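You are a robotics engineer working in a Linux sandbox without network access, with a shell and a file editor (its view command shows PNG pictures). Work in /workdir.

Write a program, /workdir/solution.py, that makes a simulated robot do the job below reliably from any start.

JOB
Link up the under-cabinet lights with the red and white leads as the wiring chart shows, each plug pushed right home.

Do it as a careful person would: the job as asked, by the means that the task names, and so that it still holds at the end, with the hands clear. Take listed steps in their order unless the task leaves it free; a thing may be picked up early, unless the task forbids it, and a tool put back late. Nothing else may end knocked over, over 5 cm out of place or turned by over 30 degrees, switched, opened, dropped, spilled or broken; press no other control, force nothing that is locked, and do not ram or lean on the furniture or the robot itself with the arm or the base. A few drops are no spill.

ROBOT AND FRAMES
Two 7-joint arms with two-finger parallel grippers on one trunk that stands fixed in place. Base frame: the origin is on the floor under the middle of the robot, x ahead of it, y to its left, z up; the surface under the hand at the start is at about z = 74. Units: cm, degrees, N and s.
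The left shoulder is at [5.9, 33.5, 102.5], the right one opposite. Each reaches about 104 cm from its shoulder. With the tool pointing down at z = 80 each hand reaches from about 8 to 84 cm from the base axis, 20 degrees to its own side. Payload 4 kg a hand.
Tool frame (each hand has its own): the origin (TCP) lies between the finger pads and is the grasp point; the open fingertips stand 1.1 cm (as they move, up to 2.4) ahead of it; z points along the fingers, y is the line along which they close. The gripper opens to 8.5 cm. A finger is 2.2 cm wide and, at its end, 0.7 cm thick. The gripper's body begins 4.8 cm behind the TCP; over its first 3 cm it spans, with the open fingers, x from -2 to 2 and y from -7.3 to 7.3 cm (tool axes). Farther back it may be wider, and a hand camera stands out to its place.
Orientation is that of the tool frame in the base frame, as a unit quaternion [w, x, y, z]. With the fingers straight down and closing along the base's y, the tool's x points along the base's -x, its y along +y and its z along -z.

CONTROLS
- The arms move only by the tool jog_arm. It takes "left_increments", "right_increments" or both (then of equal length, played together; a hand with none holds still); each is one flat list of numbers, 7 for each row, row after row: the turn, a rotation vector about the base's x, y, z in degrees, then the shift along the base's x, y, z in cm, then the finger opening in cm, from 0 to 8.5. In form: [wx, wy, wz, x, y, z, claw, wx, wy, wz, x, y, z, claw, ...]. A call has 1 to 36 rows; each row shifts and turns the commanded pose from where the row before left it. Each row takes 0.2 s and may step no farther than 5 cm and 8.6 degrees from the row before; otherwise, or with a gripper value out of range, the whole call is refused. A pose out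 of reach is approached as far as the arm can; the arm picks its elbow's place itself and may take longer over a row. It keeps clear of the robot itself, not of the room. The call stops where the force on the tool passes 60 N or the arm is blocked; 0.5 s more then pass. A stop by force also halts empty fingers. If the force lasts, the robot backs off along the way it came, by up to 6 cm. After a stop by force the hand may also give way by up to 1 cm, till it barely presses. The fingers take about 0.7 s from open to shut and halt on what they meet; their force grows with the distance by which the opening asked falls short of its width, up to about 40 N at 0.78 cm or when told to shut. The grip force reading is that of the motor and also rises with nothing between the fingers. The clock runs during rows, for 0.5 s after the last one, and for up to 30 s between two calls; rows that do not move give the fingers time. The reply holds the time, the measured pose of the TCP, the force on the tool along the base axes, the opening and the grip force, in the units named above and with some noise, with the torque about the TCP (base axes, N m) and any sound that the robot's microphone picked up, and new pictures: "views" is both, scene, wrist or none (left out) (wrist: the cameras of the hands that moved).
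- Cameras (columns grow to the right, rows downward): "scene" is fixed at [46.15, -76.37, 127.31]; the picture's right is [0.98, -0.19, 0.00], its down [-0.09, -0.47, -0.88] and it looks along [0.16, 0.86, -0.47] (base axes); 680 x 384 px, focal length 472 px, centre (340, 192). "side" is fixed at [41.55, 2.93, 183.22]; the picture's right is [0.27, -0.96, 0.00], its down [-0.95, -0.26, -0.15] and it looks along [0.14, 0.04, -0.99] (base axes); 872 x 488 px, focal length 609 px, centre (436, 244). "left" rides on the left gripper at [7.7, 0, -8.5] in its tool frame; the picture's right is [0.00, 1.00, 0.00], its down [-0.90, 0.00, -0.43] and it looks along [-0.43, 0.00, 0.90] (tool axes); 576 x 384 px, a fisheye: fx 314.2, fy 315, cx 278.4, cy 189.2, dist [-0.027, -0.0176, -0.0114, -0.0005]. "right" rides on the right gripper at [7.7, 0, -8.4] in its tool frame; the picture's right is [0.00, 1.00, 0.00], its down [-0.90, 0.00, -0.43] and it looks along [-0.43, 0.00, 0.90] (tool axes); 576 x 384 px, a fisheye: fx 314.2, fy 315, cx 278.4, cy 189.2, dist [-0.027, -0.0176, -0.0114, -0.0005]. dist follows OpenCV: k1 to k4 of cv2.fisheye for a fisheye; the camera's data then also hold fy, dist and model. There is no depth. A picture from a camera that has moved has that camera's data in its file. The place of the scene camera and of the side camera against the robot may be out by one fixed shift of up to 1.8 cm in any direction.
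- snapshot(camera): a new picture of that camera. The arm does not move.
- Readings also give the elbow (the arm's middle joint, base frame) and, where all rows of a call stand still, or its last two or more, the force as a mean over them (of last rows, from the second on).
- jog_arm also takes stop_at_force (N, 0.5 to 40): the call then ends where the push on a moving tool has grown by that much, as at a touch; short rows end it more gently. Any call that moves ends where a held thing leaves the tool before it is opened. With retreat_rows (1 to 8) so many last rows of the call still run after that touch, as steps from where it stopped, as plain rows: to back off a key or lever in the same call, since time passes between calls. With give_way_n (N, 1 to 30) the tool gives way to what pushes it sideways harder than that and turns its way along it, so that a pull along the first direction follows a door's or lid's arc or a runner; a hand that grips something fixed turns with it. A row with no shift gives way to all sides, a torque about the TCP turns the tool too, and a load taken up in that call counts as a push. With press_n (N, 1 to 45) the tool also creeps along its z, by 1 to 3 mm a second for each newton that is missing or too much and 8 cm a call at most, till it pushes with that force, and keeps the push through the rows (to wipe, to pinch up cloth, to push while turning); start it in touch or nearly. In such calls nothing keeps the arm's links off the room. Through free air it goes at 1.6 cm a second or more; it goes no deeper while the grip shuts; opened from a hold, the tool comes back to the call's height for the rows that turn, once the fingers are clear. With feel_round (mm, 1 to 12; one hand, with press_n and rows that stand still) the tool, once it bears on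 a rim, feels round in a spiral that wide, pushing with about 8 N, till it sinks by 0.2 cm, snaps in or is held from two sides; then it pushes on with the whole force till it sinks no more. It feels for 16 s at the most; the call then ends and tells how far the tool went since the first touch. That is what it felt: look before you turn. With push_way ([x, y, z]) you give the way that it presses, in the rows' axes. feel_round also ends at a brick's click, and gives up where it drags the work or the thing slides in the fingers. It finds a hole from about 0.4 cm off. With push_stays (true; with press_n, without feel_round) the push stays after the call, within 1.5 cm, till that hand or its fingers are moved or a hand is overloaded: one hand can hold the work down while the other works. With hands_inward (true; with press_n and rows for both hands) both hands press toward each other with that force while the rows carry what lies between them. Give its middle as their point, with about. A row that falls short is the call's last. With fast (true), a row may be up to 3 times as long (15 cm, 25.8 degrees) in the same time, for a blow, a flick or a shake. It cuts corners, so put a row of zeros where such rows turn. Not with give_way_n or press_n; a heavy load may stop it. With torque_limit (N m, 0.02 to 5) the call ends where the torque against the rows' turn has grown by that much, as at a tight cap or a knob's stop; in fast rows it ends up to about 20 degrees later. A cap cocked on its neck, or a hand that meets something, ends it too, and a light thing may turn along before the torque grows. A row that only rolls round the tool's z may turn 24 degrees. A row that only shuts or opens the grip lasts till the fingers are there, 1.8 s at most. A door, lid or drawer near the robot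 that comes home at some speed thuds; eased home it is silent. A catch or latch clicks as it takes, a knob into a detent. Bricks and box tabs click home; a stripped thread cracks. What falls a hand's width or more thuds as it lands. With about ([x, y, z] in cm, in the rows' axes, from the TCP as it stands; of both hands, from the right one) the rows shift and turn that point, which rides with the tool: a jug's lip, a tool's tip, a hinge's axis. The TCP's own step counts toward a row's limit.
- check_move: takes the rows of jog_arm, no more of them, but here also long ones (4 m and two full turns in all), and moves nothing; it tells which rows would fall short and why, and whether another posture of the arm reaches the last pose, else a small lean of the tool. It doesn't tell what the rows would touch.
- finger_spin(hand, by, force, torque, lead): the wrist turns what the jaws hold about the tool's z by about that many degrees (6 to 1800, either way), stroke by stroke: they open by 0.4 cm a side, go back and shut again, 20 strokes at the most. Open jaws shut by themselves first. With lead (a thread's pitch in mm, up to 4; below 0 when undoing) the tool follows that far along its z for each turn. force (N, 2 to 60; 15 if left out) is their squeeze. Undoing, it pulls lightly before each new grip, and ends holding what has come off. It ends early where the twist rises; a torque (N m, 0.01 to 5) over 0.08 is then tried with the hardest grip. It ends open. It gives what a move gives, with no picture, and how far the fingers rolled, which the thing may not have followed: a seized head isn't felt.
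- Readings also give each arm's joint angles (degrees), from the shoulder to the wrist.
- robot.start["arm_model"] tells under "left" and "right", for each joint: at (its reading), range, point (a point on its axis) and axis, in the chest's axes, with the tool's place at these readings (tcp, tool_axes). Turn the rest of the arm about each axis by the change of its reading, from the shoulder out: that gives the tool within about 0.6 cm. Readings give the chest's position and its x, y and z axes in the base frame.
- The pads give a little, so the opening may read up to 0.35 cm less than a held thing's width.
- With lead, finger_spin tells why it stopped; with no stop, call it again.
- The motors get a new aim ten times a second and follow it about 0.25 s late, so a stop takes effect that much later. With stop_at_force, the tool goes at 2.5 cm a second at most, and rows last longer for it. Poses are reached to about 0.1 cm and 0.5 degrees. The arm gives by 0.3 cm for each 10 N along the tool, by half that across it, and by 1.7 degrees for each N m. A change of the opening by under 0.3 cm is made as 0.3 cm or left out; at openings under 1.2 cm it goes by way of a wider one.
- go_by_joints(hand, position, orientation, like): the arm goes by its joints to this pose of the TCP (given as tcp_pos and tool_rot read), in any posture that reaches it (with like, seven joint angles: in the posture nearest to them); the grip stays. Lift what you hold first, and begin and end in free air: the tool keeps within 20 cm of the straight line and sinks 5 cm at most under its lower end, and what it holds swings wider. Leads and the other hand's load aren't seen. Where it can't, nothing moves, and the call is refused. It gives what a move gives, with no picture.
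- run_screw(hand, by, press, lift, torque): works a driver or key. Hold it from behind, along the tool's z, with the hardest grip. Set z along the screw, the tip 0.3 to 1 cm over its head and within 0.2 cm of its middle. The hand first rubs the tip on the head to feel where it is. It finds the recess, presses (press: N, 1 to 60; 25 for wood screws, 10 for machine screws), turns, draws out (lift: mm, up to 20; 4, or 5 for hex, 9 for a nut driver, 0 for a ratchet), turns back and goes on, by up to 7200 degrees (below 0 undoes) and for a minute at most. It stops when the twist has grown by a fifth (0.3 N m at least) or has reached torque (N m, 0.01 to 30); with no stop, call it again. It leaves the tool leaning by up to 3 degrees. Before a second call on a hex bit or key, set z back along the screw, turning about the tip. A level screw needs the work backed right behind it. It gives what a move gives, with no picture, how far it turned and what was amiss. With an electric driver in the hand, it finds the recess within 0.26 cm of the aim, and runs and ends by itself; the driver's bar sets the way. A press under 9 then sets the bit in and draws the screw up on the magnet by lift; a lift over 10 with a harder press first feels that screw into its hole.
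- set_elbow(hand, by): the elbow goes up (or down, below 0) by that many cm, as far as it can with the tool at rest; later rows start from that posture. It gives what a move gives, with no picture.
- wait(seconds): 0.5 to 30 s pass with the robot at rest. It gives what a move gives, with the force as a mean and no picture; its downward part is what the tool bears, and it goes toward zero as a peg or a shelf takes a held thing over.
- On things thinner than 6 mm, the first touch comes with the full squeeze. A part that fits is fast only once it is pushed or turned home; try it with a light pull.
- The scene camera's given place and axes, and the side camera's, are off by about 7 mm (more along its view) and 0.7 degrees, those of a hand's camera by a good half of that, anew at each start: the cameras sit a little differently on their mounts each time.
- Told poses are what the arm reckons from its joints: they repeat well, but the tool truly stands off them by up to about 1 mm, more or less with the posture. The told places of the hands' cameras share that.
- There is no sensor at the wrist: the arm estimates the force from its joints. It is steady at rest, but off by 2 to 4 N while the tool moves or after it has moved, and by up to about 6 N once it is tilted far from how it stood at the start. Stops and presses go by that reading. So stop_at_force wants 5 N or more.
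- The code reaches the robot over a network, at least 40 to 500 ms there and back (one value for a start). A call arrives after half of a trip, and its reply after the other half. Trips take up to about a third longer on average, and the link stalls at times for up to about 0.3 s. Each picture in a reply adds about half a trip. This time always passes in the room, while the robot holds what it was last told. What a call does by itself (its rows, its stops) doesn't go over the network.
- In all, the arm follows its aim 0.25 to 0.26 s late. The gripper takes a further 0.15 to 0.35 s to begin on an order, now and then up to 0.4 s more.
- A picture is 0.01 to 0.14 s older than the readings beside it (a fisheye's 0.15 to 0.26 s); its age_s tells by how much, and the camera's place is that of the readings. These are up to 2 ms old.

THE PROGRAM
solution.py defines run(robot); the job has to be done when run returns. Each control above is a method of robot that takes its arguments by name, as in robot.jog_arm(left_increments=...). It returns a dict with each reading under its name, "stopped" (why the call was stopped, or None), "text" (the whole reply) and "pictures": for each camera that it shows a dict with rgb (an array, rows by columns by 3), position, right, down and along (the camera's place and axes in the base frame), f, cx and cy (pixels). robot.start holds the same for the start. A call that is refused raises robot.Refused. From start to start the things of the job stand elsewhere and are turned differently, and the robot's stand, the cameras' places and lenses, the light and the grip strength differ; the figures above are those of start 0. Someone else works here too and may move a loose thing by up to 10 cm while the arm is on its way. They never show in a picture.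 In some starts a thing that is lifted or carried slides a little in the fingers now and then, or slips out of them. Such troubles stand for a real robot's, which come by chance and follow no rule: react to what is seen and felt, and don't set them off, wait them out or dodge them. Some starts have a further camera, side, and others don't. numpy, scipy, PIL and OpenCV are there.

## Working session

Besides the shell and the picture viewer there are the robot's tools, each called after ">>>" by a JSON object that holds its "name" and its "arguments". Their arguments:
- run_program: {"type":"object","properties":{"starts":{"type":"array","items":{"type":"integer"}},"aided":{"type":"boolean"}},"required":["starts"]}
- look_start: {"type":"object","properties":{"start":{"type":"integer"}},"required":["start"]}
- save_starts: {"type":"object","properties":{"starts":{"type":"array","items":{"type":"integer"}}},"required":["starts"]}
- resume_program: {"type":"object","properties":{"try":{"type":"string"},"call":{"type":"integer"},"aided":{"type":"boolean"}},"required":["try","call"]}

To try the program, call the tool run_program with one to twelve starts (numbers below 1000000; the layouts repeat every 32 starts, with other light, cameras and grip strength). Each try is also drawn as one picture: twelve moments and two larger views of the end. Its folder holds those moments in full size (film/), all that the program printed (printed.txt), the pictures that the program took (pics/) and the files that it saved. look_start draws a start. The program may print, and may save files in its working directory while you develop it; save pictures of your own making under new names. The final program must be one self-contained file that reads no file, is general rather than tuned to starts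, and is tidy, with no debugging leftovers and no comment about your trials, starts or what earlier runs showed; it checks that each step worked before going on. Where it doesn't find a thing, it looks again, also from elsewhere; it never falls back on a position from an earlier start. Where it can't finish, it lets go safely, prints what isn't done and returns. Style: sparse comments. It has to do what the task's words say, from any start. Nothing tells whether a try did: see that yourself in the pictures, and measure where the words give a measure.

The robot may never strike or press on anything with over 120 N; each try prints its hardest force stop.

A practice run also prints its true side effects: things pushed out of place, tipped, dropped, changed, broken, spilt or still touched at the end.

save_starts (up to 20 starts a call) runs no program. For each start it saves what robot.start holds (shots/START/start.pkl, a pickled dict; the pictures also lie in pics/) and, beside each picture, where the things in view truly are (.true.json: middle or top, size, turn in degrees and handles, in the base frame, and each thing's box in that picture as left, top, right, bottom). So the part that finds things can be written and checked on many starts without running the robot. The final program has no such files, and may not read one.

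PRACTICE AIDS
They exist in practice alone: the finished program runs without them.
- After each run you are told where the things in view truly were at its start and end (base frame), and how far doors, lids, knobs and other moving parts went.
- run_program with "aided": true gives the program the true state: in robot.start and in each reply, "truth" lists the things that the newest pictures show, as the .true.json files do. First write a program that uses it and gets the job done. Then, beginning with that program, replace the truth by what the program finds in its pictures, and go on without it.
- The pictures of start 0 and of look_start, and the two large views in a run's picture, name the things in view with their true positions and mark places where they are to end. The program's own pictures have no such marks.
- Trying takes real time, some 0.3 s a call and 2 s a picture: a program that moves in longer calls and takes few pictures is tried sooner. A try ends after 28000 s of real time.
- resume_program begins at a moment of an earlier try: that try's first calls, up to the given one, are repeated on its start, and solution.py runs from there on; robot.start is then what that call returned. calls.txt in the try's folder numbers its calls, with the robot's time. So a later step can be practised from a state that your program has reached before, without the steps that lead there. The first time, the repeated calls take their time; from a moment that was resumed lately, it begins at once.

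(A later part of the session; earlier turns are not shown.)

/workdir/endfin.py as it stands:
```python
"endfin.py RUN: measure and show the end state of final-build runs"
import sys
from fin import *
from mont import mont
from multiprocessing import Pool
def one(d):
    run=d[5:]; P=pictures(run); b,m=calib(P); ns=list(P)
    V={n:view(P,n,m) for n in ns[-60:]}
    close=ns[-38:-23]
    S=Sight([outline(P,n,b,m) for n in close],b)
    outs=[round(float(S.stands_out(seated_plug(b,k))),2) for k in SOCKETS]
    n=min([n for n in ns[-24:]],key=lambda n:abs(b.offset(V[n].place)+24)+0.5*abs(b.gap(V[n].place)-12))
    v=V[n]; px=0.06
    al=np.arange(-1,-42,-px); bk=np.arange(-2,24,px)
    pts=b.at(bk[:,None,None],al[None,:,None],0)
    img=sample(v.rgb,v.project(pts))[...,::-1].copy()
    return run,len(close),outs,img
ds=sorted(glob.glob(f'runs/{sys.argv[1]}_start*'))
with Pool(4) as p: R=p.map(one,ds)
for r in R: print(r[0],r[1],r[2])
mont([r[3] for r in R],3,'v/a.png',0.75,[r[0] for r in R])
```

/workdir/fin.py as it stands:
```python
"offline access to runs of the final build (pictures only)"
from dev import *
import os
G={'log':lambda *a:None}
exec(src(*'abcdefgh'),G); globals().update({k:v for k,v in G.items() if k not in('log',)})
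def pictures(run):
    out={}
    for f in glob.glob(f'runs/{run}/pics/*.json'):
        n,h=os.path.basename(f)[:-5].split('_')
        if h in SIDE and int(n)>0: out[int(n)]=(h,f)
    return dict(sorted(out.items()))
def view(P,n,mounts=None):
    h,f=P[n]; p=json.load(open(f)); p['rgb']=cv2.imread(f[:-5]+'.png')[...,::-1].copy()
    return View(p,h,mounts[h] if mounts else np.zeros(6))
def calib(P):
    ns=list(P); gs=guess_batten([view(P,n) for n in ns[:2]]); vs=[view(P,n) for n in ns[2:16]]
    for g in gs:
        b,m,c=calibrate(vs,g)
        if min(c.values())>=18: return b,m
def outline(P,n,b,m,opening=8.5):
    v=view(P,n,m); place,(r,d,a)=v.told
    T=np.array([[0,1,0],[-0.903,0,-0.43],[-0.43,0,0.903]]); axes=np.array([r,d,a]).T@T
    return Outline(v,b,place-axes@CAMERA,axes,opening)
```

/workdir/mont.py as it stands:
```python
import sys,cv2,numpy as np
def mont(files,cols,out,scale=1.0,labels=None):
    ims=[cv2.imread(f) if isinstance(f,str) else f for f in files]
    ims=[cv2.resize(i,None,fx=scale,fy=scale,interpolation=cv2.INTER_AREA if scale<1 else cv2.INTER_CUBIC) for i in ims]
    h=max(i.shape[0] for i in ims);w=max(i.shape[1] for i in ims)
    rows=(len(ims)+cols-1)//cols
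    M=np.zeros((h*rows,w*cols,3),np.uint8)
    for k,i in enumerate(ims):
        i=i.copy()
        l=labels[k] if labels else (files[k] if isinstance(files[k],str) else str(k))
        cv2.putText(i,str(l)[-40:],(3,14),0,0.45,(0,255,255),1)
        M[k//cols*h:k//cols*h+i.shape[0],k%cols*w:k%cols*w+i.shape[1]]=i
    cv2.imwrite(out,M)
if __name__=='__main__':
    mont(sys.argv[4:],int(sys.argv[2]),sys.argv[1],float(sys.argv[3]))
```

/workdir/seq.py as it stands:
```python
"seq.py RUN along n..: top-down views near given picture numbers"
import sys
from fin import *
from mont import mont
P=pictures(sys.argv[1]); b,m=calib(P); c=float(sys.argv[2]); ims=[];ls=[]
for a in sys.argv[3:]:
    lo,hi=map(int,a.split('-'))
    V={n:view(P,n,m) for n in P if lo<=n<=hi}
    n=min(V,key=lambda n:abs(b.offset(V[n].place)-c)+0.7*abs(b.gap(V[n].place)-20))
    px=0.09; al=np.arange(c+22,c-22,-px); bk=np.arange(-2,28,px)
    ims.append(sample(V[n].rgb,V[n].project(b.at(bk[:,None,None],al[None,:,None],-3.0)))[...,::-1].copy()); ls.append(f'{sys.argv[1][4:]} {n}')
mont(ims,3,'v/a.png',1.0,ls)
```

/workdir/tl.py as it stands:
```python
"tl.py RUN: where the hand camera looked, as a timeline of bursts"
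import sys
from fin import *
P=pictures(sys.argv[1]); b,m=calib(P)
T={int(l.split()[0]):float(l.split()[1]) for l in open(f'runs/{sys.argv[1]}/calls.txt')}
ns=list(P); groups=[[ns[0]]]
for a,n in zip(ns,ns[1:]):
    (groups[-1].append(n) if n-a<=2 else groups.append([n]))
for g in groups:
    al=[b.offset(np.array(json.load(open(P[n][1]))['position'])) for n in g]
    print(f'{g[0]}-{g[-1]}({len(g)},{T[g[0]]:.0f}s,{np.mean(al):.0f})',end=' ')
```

View /workdir/v/a.png

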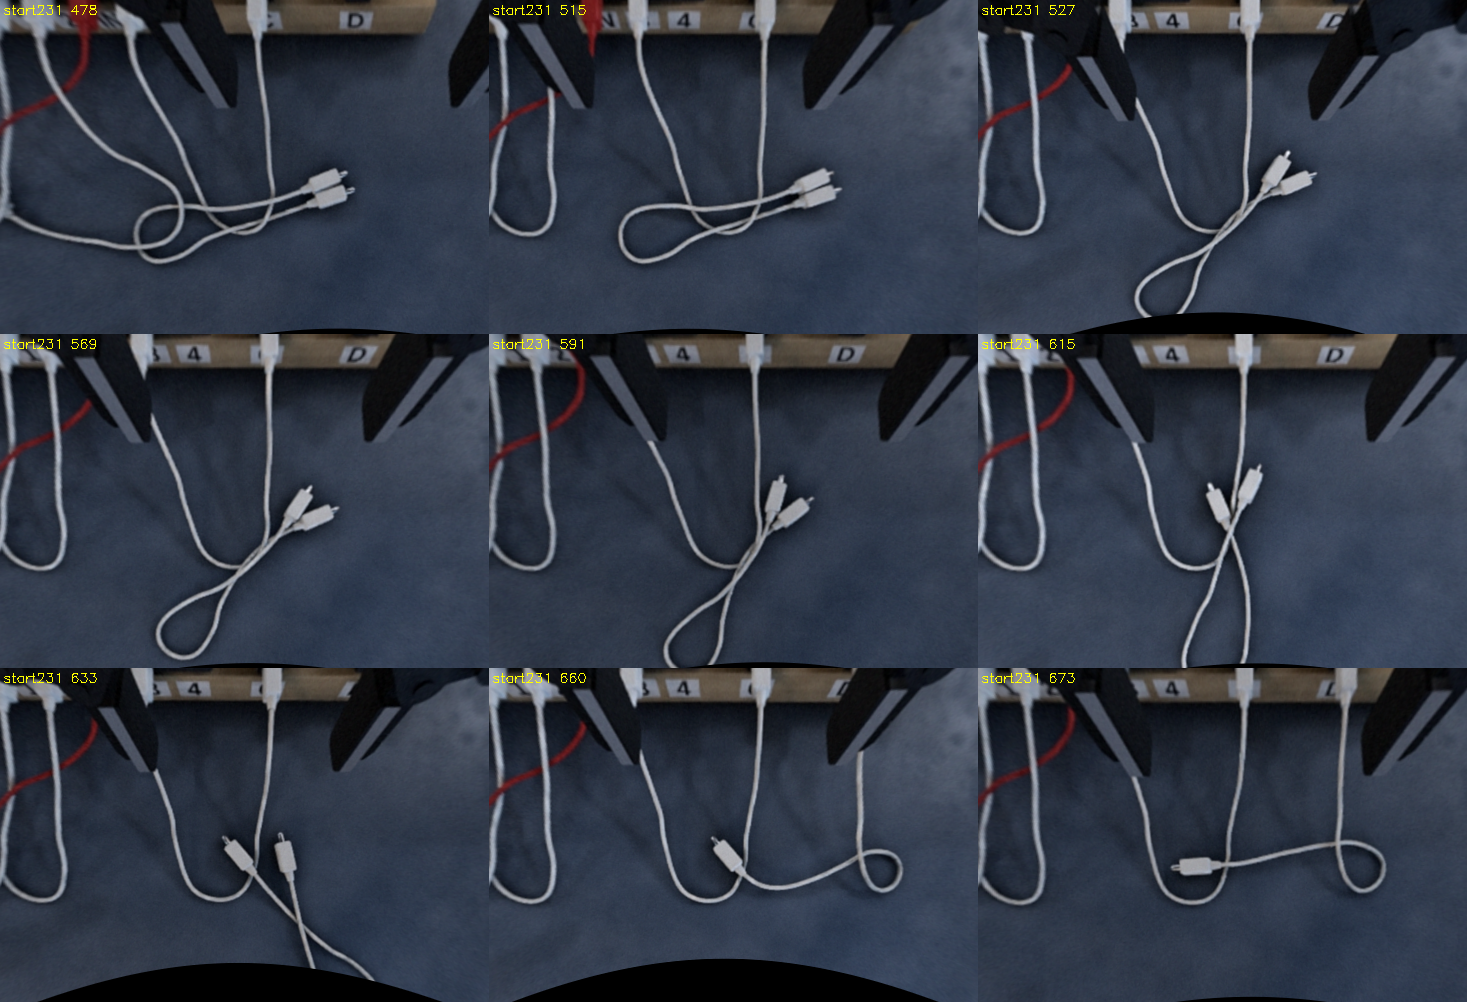

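>>> {"name": "run_program", "arguments": {"starts": [234,235,236,237,238,239,240,241,242,243]}}

```text
start 234: the program ran to its end; ended at 1314 s after 488 calls; force stops 0; side effects: none; picture: runs/031_start234/film.png
truly, at the start (base frame, cm): link lead middle [47.2, 27.6, 74.2]; barrel plug middle [58.1, 30.4, 74.6], turned -88.0 degrees; barrel plug middle [58.2, 25.6, 74.6], turned -88.0 degrees; link lead middle [56.9, 28.0, 74.4]; barrel plug middle [67.8, 30.5, 74.6], turned -93.0 degrees; barrel plug middle [67.5, 25.7, 74.6], turned -93.0 degrees; link lead middle [47.2, 11.0, 74.2]; barrel plug middle [58.0, 14.0, 74.6], turned -87.0 degrees; barrel plug middle [58.2, 9.2, 74.6], turned -87.0 degrees; link lead middle [57.8, 5.0, 74.4]; barrel plug middle [65.9, 13.0, 74.6], turned -63.0 degrees; barrel plug middle [68.1, 8.7, 74.6], turned -63.0 degrees; link lead middle [53.5, -1.2, 74.2]; barrel plug middle [63.9, 2.9, 74.6], turned -81.0 degrees; barrel plug middle [64.7, -1.9, 74.6], turned -81.0 degrees; link lead middle [48.6, -21.4, 74.2]
truly, at the end (base frame, cm): link lead middle [60.6, 22.7, 76.0]; barrel plug middle [71.4, 25.2, 78.1], turned -90.0 degrees; barrel plug middle [71.4, 20.0, 78.1], turned -90.0 degrees; link lead middle [61.0, 30.0, 76.1]; barrel plug middle [71.4, 34.5, 78.1], turned -90.0 degrees; barrel plug middle [71.4, 28.8, 78.1], turned -90.0 degrees; link lead middle [63.6, 2.4, 76.9]; barrel plug middle [71.4, 16.4, 78.1], turned -90.0 degrees; barrel plug middle [71.3, -11.7, 78.1], turned -92.0 degrees; link lead middle [61.1, 2.0, 76.0]; barrel plug middle [71.4, 9.8, 78.1], turned -90.0 degrees; barrel plug middle [71.4, -4.6, 78.1], turned -90.0 degrees; link lead middle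 [60.8, -3.1, 76.0]; barrel plug middle [71.4, 1.8, 78.1], turned -90.0 degrees; barrel plug middle [71.4, -8.2, 78.1], turned -90.0 degrees; link lead middle [60.8, -20.5, 76.0]
All seven leads are plugged in as the chart shows.

start 235: the program ran to its end; ended at 2093 s after 785 calls; force stops 0; side effects: none; picture: runs/031_start235/film.png
truly, at the start (base frame, cm): link lead middle [54.0, 36.0, 74.3]; barrel plug middle [62.6, 43.2, 74.6], turned -62.0 degrees; barrel plug middle [64.8, 39.0, 74.6], turned -64.0 degrees; link lead middle [50.7, 31.0, 74.4]; barrel plug middle [61.9, 33.0, 74.7], turned -89.0 degrees; barrel plug middle [61.3, 28.4, 74.6], turned -95.0 degrees; link lead middle [51.2, 23.4, 74.4]; barrel plug middle [61.4, 18.8, 74.6], turned -127.0 degrees; barrel plug middle [58.6, 14.9, 74.6], turned -127.0 degrees; link lead middle [53.4, 4.2, 74.2]; barrel plug middle [63.8, 8.4, 74.6], turned -81.0 degrees; barrel plug middle [64.6, 3.6, 74.6], turned -81.0 degrees; link lead middle [55.1, -6.4, 74.2]; barrel plug middle [65.1, -1.7, 74.6], turned -73.0 degrees; barrel plug middle [66.5, -6.3, 74.6], turned -73.0 degrees; link lead middle [43.8, -15.1, 74.2]
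truly, at the end (base frame, cm): link lead middle [61.5, 33.4, 76.2]; barrel plug middle [71.4, 39.5, 78.1], turned -90.0 degrees; barrel plug middle [71.3, 33.8, 78.1], turned -90.0 degrees; link lead middle [61.7, 25.0, 76.1]; barrel plug middle [71.3, 30.2, 78.1], turned -90.0 degrees; barrel plug middle [71.4, 25.0, 78.1], turned -90.0 degrees; link lead middle [64.5, 8.7, 76.9]; barrel plug middle [71.4, 21.4, 78.1], turned 10.0 degrees; barrel plug middle [71.4, -6.8, 78.0], turned 7.0 degrees; link lead middle [61.0, 7.8, 76.2]; barrel plug middle [71.4, 14.8, 78.1], turned -90.0 degrees; barrel plug middle [71.4, 0.4, 78.1], turned -90.0 degrees; link lead middle [60.9, 2.6, 75.8]; barrel plug middle [71.4, 6.8, 78.1], turned -90.0 degrees; barrel plug middle [71.4, -3.2, 78.1], turned -90.0 degrees; link lead middle [60.8, -15.5, 76.0]
All seven leads are plugged in as the chart shows.

start 236: the program ran to its end; ended at 1423 s after 488 calls; force stops 0; side effects: none; picture: runs/031_start236/film.png
truly, at the start (base frame, cm): link lead middle [56.5, 36.0, 74.2]; barrel plug middle [65.6, 42.6, 74.6], turned -65.0 degrees; barrel plug middle [67.5, 38.2, 74.6], turned -66.0 degrees; link lead middle [50.4, 29.6, 74.3]; barrel plug middle [61.6, 28.3, 74.6], turned -104.0 degrees; barrel plug middle [60.3, 25.2, 74.6], turned -105.0 degrees; link lead middle [56.9, 16.3, 74.2]; barrel plug middle [68.0, 17.9, 74.6], turned -94.0 degrees; barrel plug middle [67.6, 13.2, 74.6], turned -94.0 degrees; link lead middle [56.1, 0.7, 74.4]; barrel plug middle [65.8, 5.5, 74.6], turned -75.0 degrees; barrel plug middle [67.5, 1.1, 74.6], turned -82.0 degrees; link lead middle [54.0, -4.1, 74.2]; barrel plug middle [65.0, -5.7, 74.6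], turned -107.0 degrees; barrel plug middle [63.4, -10.1, 74.6], turned -110.0 degrees; link lead middle [49.1, -23.4, 74.2]
truly, at the end (base frame, cm): link lead middle [63.6, 26.8, 76.8]; barrel plug middle [71.4, 34.5, 78.1], turned -90.0 degrees; barrel plug middle [71.4, 28.8, 78.1], turned -90.0 degrees; link lead middle [60.7, 22.4, 75.9]; barrel plug middle [71.4, 25.2, 78.1], turned -90.0 degrees; barrel plug middle [71.4, 20.0, 78.1], turned -90.0 degrees; link lead middle [63.6, 2.3, 76.9]; barrel plug middle [71.4, 16.4, 78.1], turned -89.0 degrees; barrel plug middle [71.4, -11.8, 78.1], turned -91.0 degrees; link lead middle [61.0, -2.1, 75.9]; barrel plug middle [71.4, 1.8, 78.1], turned -90.0 degrees; barrel plug middle [71.4, -8.2, 78.1], turned -90.0 degrees; link lead middle [61.3, 1.1, 76.1]; barrel plug middle [71.4, 9.8, 78.1], turned -90.0 degrees; barrel plug middle [71.4, -4.6, 78.1], turned -90.0 degrees; link lead middle [60.8, -20.5, 76.0]
All seven leads are plugged in as the chart shows.

start 237: the program ran to its end; ended at 1270 s after 424 calls; force stops 0; side effects: none; picture: runs/031_start237/film.png
truly, at the start (base frame, cm): link lead middle [50.4, 37.8, 74.3]; barrel plug middle [61.6, 39.7, 74.6], turned -89.0 degrees; barrel plug middle [61.1, 35.8, 74.6], turned -92.0 degrees; link lead middle [50.5, 33.5, 74.3]; barrel plug middle [61.4, 31.4, 74.6], turned -116.0 degrees; barrel plug middle [59.7, 26.9, 74.6], turned -107.0 degrees; link lead middle [56.6, 19.9, 74.2]; barrel plug middle [67.7, 18.2, 74.6], turned -111.0 degrees; barrel plug middle [65.9, 13.7, 74.6], turned -111.0 degrees; link lead middle [53.2, 12.2, 74.2]; barrel plug middle [63.9, 8.9, 74.6], turned -120.0 degrees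; barrel plug middle [61.5, 4.7, 74.6], turned -120.0 degrees; link lead middle [49.8, -12.9, 74.2]; barrel plug middle [58.6, -6.0, 74.6], turned -64.0 degrees; barrel plug middle [60.7, -10.3, 74.6], turned -64.0 degrees; link lead middle [55.4, -22.3, 74.2]
truly, at the end (base frame, cm): link lead middle [60.8, 30.1, 76.2]; barrel plug middle [71.4, 34.5, 78.1], turned -90.0 degrees; barrel plug middle [71.3, 28.8, 78.1], turned -90.0 degrees; link lead middle [60.7, 23.3, 76.1]; barrel plug middle [71.4, 25.2, 78.1], turned -90.0 degrees; barrel plug middle [71.4, 20.0, 78.1], turned -90.0 degrees; link lead middle [63.7, 2.4, 76.8]; barrel plug middle [71.4, 16.4, 78.1], turned -89.0 degrees; barrel plug middle [71.4, -11.8, 78.1], turned -90.0 degrees; link lead middle [61.1, 2.7, 75.8]; barrel plug middle [71.4, 9.8, 78.1], turned -90.0 degrees; barrel plug middle [71.4, -4.6, 78.1], turned -90.0 degrees; link lead middle [60.7, -3.0, 76.1]; barrel plug middle [71.4, 1.8, 78.1], turned -90.0 degrees; barrel plug middle [71.4, -8.2, 78.1], turned -90.0 degrees; link lead middle [60.8, -20.5, 76.0]
All seven leads are plugged in as the chart shows.

start 238: the program ran to its end; ended at 1585 s after 494 calls; force stops 0; side effects: none; picture: runs/031_start238/film.png
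truly, at the start (base frame, cm): link lead middle [56.7, 32.3, 74.2]; barrel plug middle [66.7, 37.4, 74.6], turned -75.0 degrees; barrel plug middle [67.9, 32.8, 74.6], turned -75.0 degrees; link lead middle [57.3, 24.0, 74.2]; barrel plug middle [67.9, 27.6, 74.6], turned -84.0 degrees; barrel plug middle [68.5, 22.8, 74.6], turned -84.0 degrees; link lead middle [53.9, 13.2, 74.2]; barrel plug middle [65.0, 15.0, 74.6], turned -94.0 degrees; barrel plug middle [64.7, 10.2, 74.6], turned -94.0 degrees; link lead middle [51.8, -2.8, 74.2]; barrel plug middle [61.7, 2.4, 74.6], turned -75.0 degrees; barrel plug middle [63.0, -2.2, 74.6], turned -75.0 degrees; link lead middle [49.2, -12.0, 74.2]; barrel plug middle [59.4, -7.3, 74.6], turned -78.0 degrees; barrel plug middle [60.4, -12.0, 74.6], turned -78.0 degrees; link lead middle [53.8, -23.5, 74.2]
truly, at the end (base frame, cm): link lead middle [60.6, 31.4, 76.1]; barrel plug middle [71.3, 34.5, 78.1], turned -90.0 degrees; barrel plug middle [71.4, 28.8, 78.1], turned -90.0 degrees; link lead middle [60.6, 22.4, 76.1]; barrel plug middle [71.4, 25.2, 78.1], turned -90.0 degrees; barrel plug middle [71.3, 20.0, 78.1], turned -90.0 degrees; link lead middle [63.8, 2.1, 77.0]; barrel plug middle [71.4, 16.4, 78.1], turned -90.0 degrees; barrel plug middle [71.4, -11.8, 78.1], turned -90.0 degrees; link lead middle [61.1, 2.6, 76.0]; barrel plug middle [71.4, 9.8, 78.1], turned -90.0 degrees; barrel plug middle [71.4, -4.6, 78.1], turned -90.0 degrees; link lead middle [60.8, -3.0, 76.0]; barrel plug middle [71.4, 1.8, 78.1], turned -90.0 degrees; barrel plug middle [71.4, -8.2, 78.1], turned -90.0 degrees; link lead middle [60.8, -19.8, 76.0]
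All seven leads are plugged in as the chart shows.

start 239: the program ran to its end; ended at 1343 s after 487 calls; force stops 0; side effects: none; picture: runs/031_start239/film.png
truly, at the start (base frame, cm): link lead middle [46.0, 27.5, 74.2]; barrel plug middle [56.9, 30.3, 74.6], turned -88.0 degrees; barrel plug middle [57.0, 25.6, 74.6], turned -85.0 degrees; link lead middle [53.4, 20.8, 74.2]; barrel plug middle [63.3, 26.2, 74.6], turned -70.0 degrees; barrel plug middle [64.6, 21.6, 74.6], turned -74.0 degrees; link lead middle [52.1, 7.7, 74.3]; barrel plug middle [60.1, 15.4, 74.6], turned -58.0 degrees; barrel plug middle [62.7, 11.4, 74.6], turned -61.0 degrees; link lead middle [53.9, 2.6, 74.3]; barrel plug middle [65.1, 4.0, 74.6], turned -95.0 degrees; barrel plug middle [64.5, -0.7, 74.6], turned -96.0 degrees; link lead middle [51.8, -5.2, 74.2]; barrel plug middle [62.4, -8.5, 74.6], turned -120.0 degrees; barrel plug middle [60.1, -12.7, 74.6], turned -120.0 degrees; link lead middle [54.2, -23.5, 74.3]
truly, at the end (base frame, cm): link lead middle [60.6, 32.0, 76.1]; barrel plug middle [71.4, 34.5, 78.1], turned -90.0 degrees; barrel plug middle [71.4, 28.8, 78.1], turned -90.0 degrees; link lead middle [60.6, 22.3, 76.0]; barrel plug middle [71.4, 25.2, 78.1], turned -90.0 degrees; barrel plug middle [71.4, 20.0, 78.1], turned -90.0 degrees; link lead middle [63.7, 2.3, 76.8]; barrel plug middle [71.4, 16.4, 78.1], turned -90.0 degrees; barrel plug middle [71.4, -11.8, 78.1], turned -90.0 degrees; link lead middle [61.1, 2.6, 76.0]; barrel plug middle [71.4, 9.8, 78.1], turned -90.0 degrees; barrel plug middle [71.4, -4.6, 78.1], turned -90.0 degrees; link lead middle [60.8, -3.1, 75.9]; barrel plug middle [71.4, 1.8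, 78.1], turned -90.0 degrees; barrel plug middle [71.4, -8.2, 78.1], turned -90.0 degrees; link lead middle [60.8, -20.5, 76.0]
All seven leads are plugged in as the chart shows.

start 240: the program ran to its end; ended at 4916 s after 1897 calls; force stops 0; side effects: none; picture: runs/031_start240/film.png
truly, at the start (base frame, cm): link lead middle [56.3, 47.3, 74.2]; barrel plug middle [66.8, 43.4, 74.6], turned -123.0 degrees; barrel plug middle [64.2, 39.4, 74.6], turned -123.0 degrees; link lead middle [50.1, 24.9, 74.2]; barrel plug middle [61.3, 25.5, 74.6], turned -99.0 degrees; barrel plug middle [60.5, 20.8, 74.6], turned -99.0 degrees; link lead middle [56.9, 17.3, 74.2]; barrel plug middle [68.2, 19.7, 74.6], turned -98.0 degrees; barrel plug middle [67.5, 14.9, 74.6], turned -98.0 degrees; link lead middle [52.3, 4.3, 74.2]; barrel plug middle [63.3, 6.3, 74.6], turned -89.0 degrees; barrel plug middle [63.3, 1.5, 74.6], turned -89.0 degrees; link lead middle [45.8, -1.5, 74.3]; barrel plug middle [55.3, 4.9, 74.7], turned -73.0 degrees; barrel plug middle [57.2, -1.8, 74.6], turned -77.0 degrees; link lead middle [50.7, -18.6, 74.2]
truly, at the end (base frame, cm): link lead middle [61.5, 29.7, 76.0]; barrel plug middle [71.3, 34.5, 78.1], turned -90.0 degrees; barrel plug middle [71.4, 28.8, 78.1], turned -90.0 degrees; link lead middle [60.6, 22.9, 76.1]; barrel plug middle [71.4, 25.2, 78.1], turned -90.0 degrees; barrel plug middle [71.4, 20.0, 78.1], turned -89.0 degrees; link lead middle [63.8, 2.3, 75.9]; barrel plug middle [71.4, 16.4, 78.1], turned -90.0 degrees; barrel plug middle [71.4, -11.8, 78.1], turned -90.0 degrees; link lead middle [63.0, -2.0, 76.5]; barrel plug middle [71.4, 1.8, 78.1], turned -165.0 degrees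; barrel plug middle [71.4, -8.2, 78.1], turned -90.0 degrees; link lead middle [62.8, 0.7, 77.5]; barrel plug middle [71.3, 9.8, 78.1], turned -89.0 degrees; barrel plug middle [71.4, -4.6, 78.1], turned -90.0 degrees; link lead middle [60.8, -20.5, 76.0]
All seven leads are plugged in as the chart shows.

start 241: the program ran to its end; ended at 2357 s after 904 calls; force stops 0; side effects: none; picture: runs/031_start241/film.png
truly, at the start (base frame, cm): link lead middle [56.2, 31.2, 74.2]; barrel plug middle [67.1, 34.0, 74.6], turned -88.0 degrees; barrel plug middle [67.3, 29.2, 74.6], turned -88.0 degrees; link lead middle [57.2, 13.3, 74.2]; barrel plug middle [67.6, 17.2, 74.6], turned -82.0 degrees; barrel plug middle [68.3, 12.5, 74.6], turned -82.0 degrees; link lead middle [54.7, 0.8, 74.2]; barrel plug middle [65.1, 4.8, 74.6], turned -81.0 degrees; barrel plug middle [65.9, 0.0, 74.6], turned -81.0 degrees; link lead middle [54.0, -12.4, 74.2]; barrel plug middle [63.4, -6.4, 74.6], turned -70.0 degrees; barrel plug middle [65.1, -10.9, 74.6], turned -70.0 degrees; link lead middle [50.9, -22.7, 74.4]; barrel plug middle [62.1, -19.9, 74.6], turned -89.0 degrees; barrel plug middle [61.5, -24.7, 74.6], turned -89.0 degrees; link lead middle [50.0, -28.7, 74.3]
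truly, at the end (base frame, cm): link lead middle [61.5, 19.7, 76.1]; barrel plug middle [71.4, 24.5, 78.1], turned -90.0 degrees; barrel plug middle [71.4, 18.8, 78.1], turned -90.0 degrees; link lead middle [60.6, 12.4, 76.1]; barrel plug middle [71.4, 15.2, 78.1], turned -90.0 degrees; barrel plug middle [71.4, 10.0, 78.1], turned -90.0 degrees; link lead middle [63.8, -8.3, 77.5]; barrel plug middle [71.4, 6.4, 78.1], turned -90.0 degrees; barrel plug middle [71.4, -21.8, 78.1], turned -90.0 degrees; link lead middle [61.2, -6.8, 76.0]; barrel plug middle [71.4, -0.2, 78.1], turned -90.0 degrees; barrel plug middle [71.4, -14.6, 78.1], turned -90.0 degrees; link lead middle [62.6, -16.7, 76.3]; barrel plug middle [71.4, -8.2, 78.1], turned -90.0 degrees; barrel plug middle [71.4, -18.2, 78.1], turned 85.0 degrees; link lead middle [61.3, -28.3, 75.9]
All seven leads are plugged in as the chart shows.

start 242: the program ran to its end; ended at 1396 s after 510 calls; force stops 0; side effects: none; picture: runs/031_start242/film.png
truly, at the start (base frame, cm): link lead middle [54.5, 36.8, 74.2]; barrel plug middle [65.7, 36.8, 74.6], turned -103.0 degrees; barrel plug middle [64.7, 32.1, 74.6], turned -103.0 degrees; link lead middle [51.3, 15.8, 74.3]; barrel plug middle [58.7, 22.5, 74.6], turned -68.0 degrees; barrel plug middle [63.0, 19.3, 74.6], turned -66.0 degrees; link lead middle [52.2, 10.7, 74.3]; barrel plug middle [63.1, 8.6, 74.6], turned -112.0 degrees; barrel plug middle [61.4, 4.2, 74.6], turned -113.0 degrees; link lead middle [53.1, -5.1, 74.3]; barrel plug middle [63.7, -0.7, 74.6], turned -76.0 degrees; barrel plug middle [64.1, -5.5, 74.6], turned -83.0 degrees; link lead middle [53.9, -11.9, 74.4]; barrel plug middle [64.8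, -11.7, 74.6], turned -99.0 degrees; barrel plug middle [64.4, -16.3, 74.6], turned -100.0 degrees; link lead middle [53.0, -25.3, 74.2]
truly, at the end (base frame, cm): link lead middle [60.6, 26.4, 76.0]; barrel plug middle [71.4, 29.5, 78.1], turned -90.0 degrees; barrel plug middle [71.4, 23.8, 78.1], turned -90.0 degrees; link lead middle [63.0, 12.5, 76.7]; barrel plug middle [71.4, 20.2, 78.1], turned -90.0 degrees; barrel plug middle [71.4, 15.0, 78.1], turned -90.0 degrees; link lead middle [63.7, -2.2, 76.9]; barrel plug middle [71.4, 11.4, 78.1], turned -90.0 degrees; barrel plug middle [71.4, -16.8, 78.1], turned -90.0 degrees; link lead middle [61.1, -2.5, 75.9]; barrel plug middle [71.4, 4.8, 78.1], turned -90.0 degrees; barrel plug middle [71.4, -9.6, 78.1], turned -90.0 degrees; link lead middle [60.8, -8.2, 75.9]; barrel plug middle [71.3, -3.2, 78.1], turned -91.0 degrees; barrel plug middle [71.4, -13.2, 78.1], turned -90.0 degrees; link lead middle [60.7, -25.5, 76.0]
All seven leads are plugged in as the chart shows.

start 243: the program ran to its end; ended at 2041 s after 764 calls; force stops 0; side effects: none; picture: runs/031_start243/film.png
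truly, at the start (base frame, cm): link lead middle [49.9, 39.9, 74.2]; barrel plug middle [60.6, 43.1, 74.6], turned -85.0 degrees; barrel plug middle [61.0, 38.3, 74.6], turned -85.0 degrees; link lead middle [57.1, 26.2, 74.2]; barrel plug middle [68.3, 26.9, 74.6], turned -99.0 degrees; barrel plug middle [67.5, 22.1, 74.6], turned -99.0 degrees; link lead middle [50.3, 7.2, 74.3]; barrel plug middle [58.6, 14.9, 74.6], turned -59.0 degrees; barrel plug middle [61.0, 10.6, 74.7], turned -58.0 degrees; link lead middle [56.1, 6.4, 74.2]; barrel plug middle [67.2, 7.0, 74.6], turned -98.0 degrees; barrel plug middle [66.5, 2.3, 74.6], turned -98.0 degrees; link lead middle [46.5, -1.6, 74.2]; barrel plug middle [57.8, -2.1, 74.6], turned -104.0 degrees; barrel plug middle [56.4, -6.7, 74.6], turned -106.0 degrees; link lead middle [56.8, -11.2, 74.2]
truly, at the end (base frame, cm): link lead middle [61.9, 29.1, 75.8]; barrel plug middle [71.3, 34.5, 78.1], turned -90.0 degrees; barrel plug middle [71.3, 28.8, 78.1], turned -90.0 degrees; link lead middle [60.6, 22.4, 76.1]; barrel plug middle [71.4, 25.2, 78.1], turned -90.0 degrees; barrel plug middle [71.4, 20.0, 78.1], turned -90.0 degrees; link lead middle [63.7, 2.0, 76.6]; barrel plug middle [71.3, 16.4, 78.0], turned -90.0 degrees; barrel plug middle [71.4, -11.8, 78.1], turned -90.0 degrees; link lead middle [61.3, -1.5, 75.9]; barrel plug middle [71.4, 1.8, 78.1], turned -90.0 degrees; barrel plug middle [71.4, -8.2, 78.1], turned -90.0 degrees; link lead middle [61.4, 1.4, 76.3]; barrel plug middle [71.4, 9.8, 78.1], turned -90.0 degrees; barrel plug middle [71.4, -4.6, 78.1], turned -90.0 degrees; link lead middle [60.8, -20.5, 76.0]
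All seven leads are plugged in as the chart shows.
```

```bash
cd /workdir && cmp solution.py old/final_b.py && echo same && python endfin.py 031 && cp v/a.png v/end031.png; sed -i 's/{T\[g\[0\]\]:.0f}s,//' tl.py; python tl.py 031_start240
```

```text
same
031_start234 15 [0.1, 0.07, 0.07, 0.05, 0.02, -0.0, 0.02, -0.08, -0.05, 0.02, -0.1, -0.1, -0.05, -0.15]
031_start235 15 [-0.08, -0.05, -0.03, -0.05, -0.03, -0.05, -0.05, -0.03, 0.02, -0.0, -0.1, -0.0, 0.05, 0.05]
031_start236 15 [0.02, 0.02, 0.02, 0.02, -0.0, -0.05, -0.0, -0.05, -0.03, -0.03, -0.1, -0.08, -0.08, -0.13]
031_start237 15 [0.02, 0.02, 0.02, -0.0, -0.0, -0.05, -0.03, -0.05, -0.03, 0.02, -0.05, -0.08, -0.08, -0.1]
031_start238 15 [-0.03, -0.03, -0.05, -0.03, -0.05, -0.1, -0.03, -0.13, -0.13, -0.03, -0.03, -0.03, -0.1, -0.08]
031_start239 15 [0.02, -0.0, -0.0, -0.03, 0.02, -0.05, -0.03, -0.03, -0.05, 0.02, -0.03, -0.05, -0.05, -0.08]
031_start240 15 [-0.05, -0.08, -0.05, -0.05, -0.05, -0.1, -0.13, -0.1, -0.05, -0.05, 0.02, -0.0, 0.05, -0.05]
031_start241 15 [-0.0, 0.02, -0.0, 0.02, 0.05, -0.03, -0.0, -0.03, -0.03, 0.02, 0.02, -0.0, -0.0, -0.0]
031_start242 15 [0.05, 0.07, 0.05, 0.07, -0.0, -0.03, -0.0, -0.05, -0.05, -0.03, -0.08, -0.05, -0.05, -0.1]
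031_start243 15 [-0.0, -0.0, -0.03, -0.0, -0.03, -0.05, -0.03, -0.03, -0.05, -0.05, -0.05, -0.05, -0.08, -0.2]
1-2(2,-0) 6-14(7,20) 17-39(17,-26) 42-67(19,31) 83-102(16,31) 118-126(6,-2) 142-156(12,-13) 159-165(6,3) 181-189(6,1) 203-204(2,14) 207-216(10,-18) 219-225(6,6) 240-247(6,15) 262-281(17,8) 284-296(12,6) 299-299(1,1) 308-310(3,-18) 313-326(14,11) 330-344(13,5) 355-374(17,3) 377-377(1,-16) 391-395(5,25) 398-398(1,27) 411-426(14,22) 440-447(6,-19) 460-475(14,-20) 488-495(6,-32) 508-523(14,-28) 533-548(14,-25) 561-610(44,1) 622-629(6,2) 642-658(14,2) 662-673(10,3) 676-676(1,-3) 684-701(15,3) 705-716(11,3) 725-796(62,1) 809-825(15,4) 828-839(11,3) 848-864(15,5) 867-878(11,4) 887-904(15,3) 908-940(27,4) 953-970(16,8) 983-1091(94,-1) 1100-1108(8,-1) 1111-1115(5,4) 1118-1127(9,-0) 1135-1161(23,1) 1171-1232(51,3) 1241-1255(14,5) 1258-1269(10,2) 1279-1365(79,0) 1368-1393(24,-0) 1402-1512(96,-0) 1515-1636(98,0) 1644-1668(21,-3) 1671-1671(1,-0) 1679-1694(13,-3) 1697-1697(1,-3) 1709-1723(13,-3) 1726-1726(1,8) 1740-1746(6,34) 1757-1763(6,29) 1774-1780(6,-5) 1790-1796(6,-8) 1806-1812(6,-12) 1823-1829(6,16) 1839-1845(6,25) 1855-1861(6,20) 1872-1879(6,-26) 1889-1895(6,-16) 1905-1911(6,-34) 1921-1927(6,-19) 1937-1977(38,-0) 
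```

View /workdir/runs/031_start240/film.png

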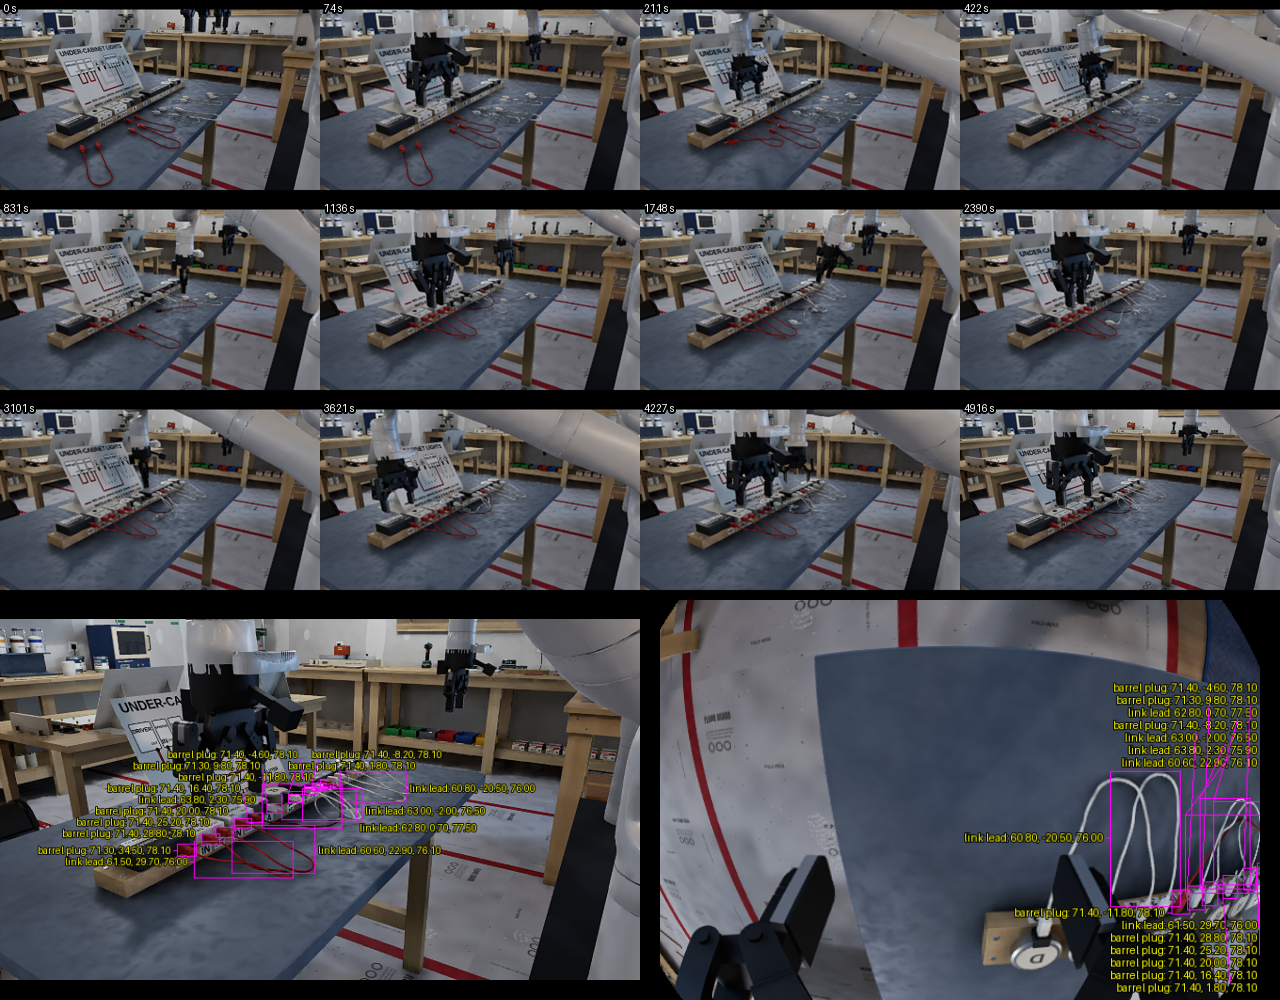

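```bash
cd /workdir && python seq.py 031_start240 1 533-548 561-590 642-658 684-701 725-745 770-796 809-825 848-864 887-904 908-940 953-970 983-1010 && cp v/a.png v/b.png && python seq.py 031_start240 1 1060-1091 1135-1161 1171-1200 1241-1255 1279-1300 1340-1365 1402-1430 1480-1512 1560-1590 1644-1668 1679-1694 1709-1723
```

```text
(no output)
```

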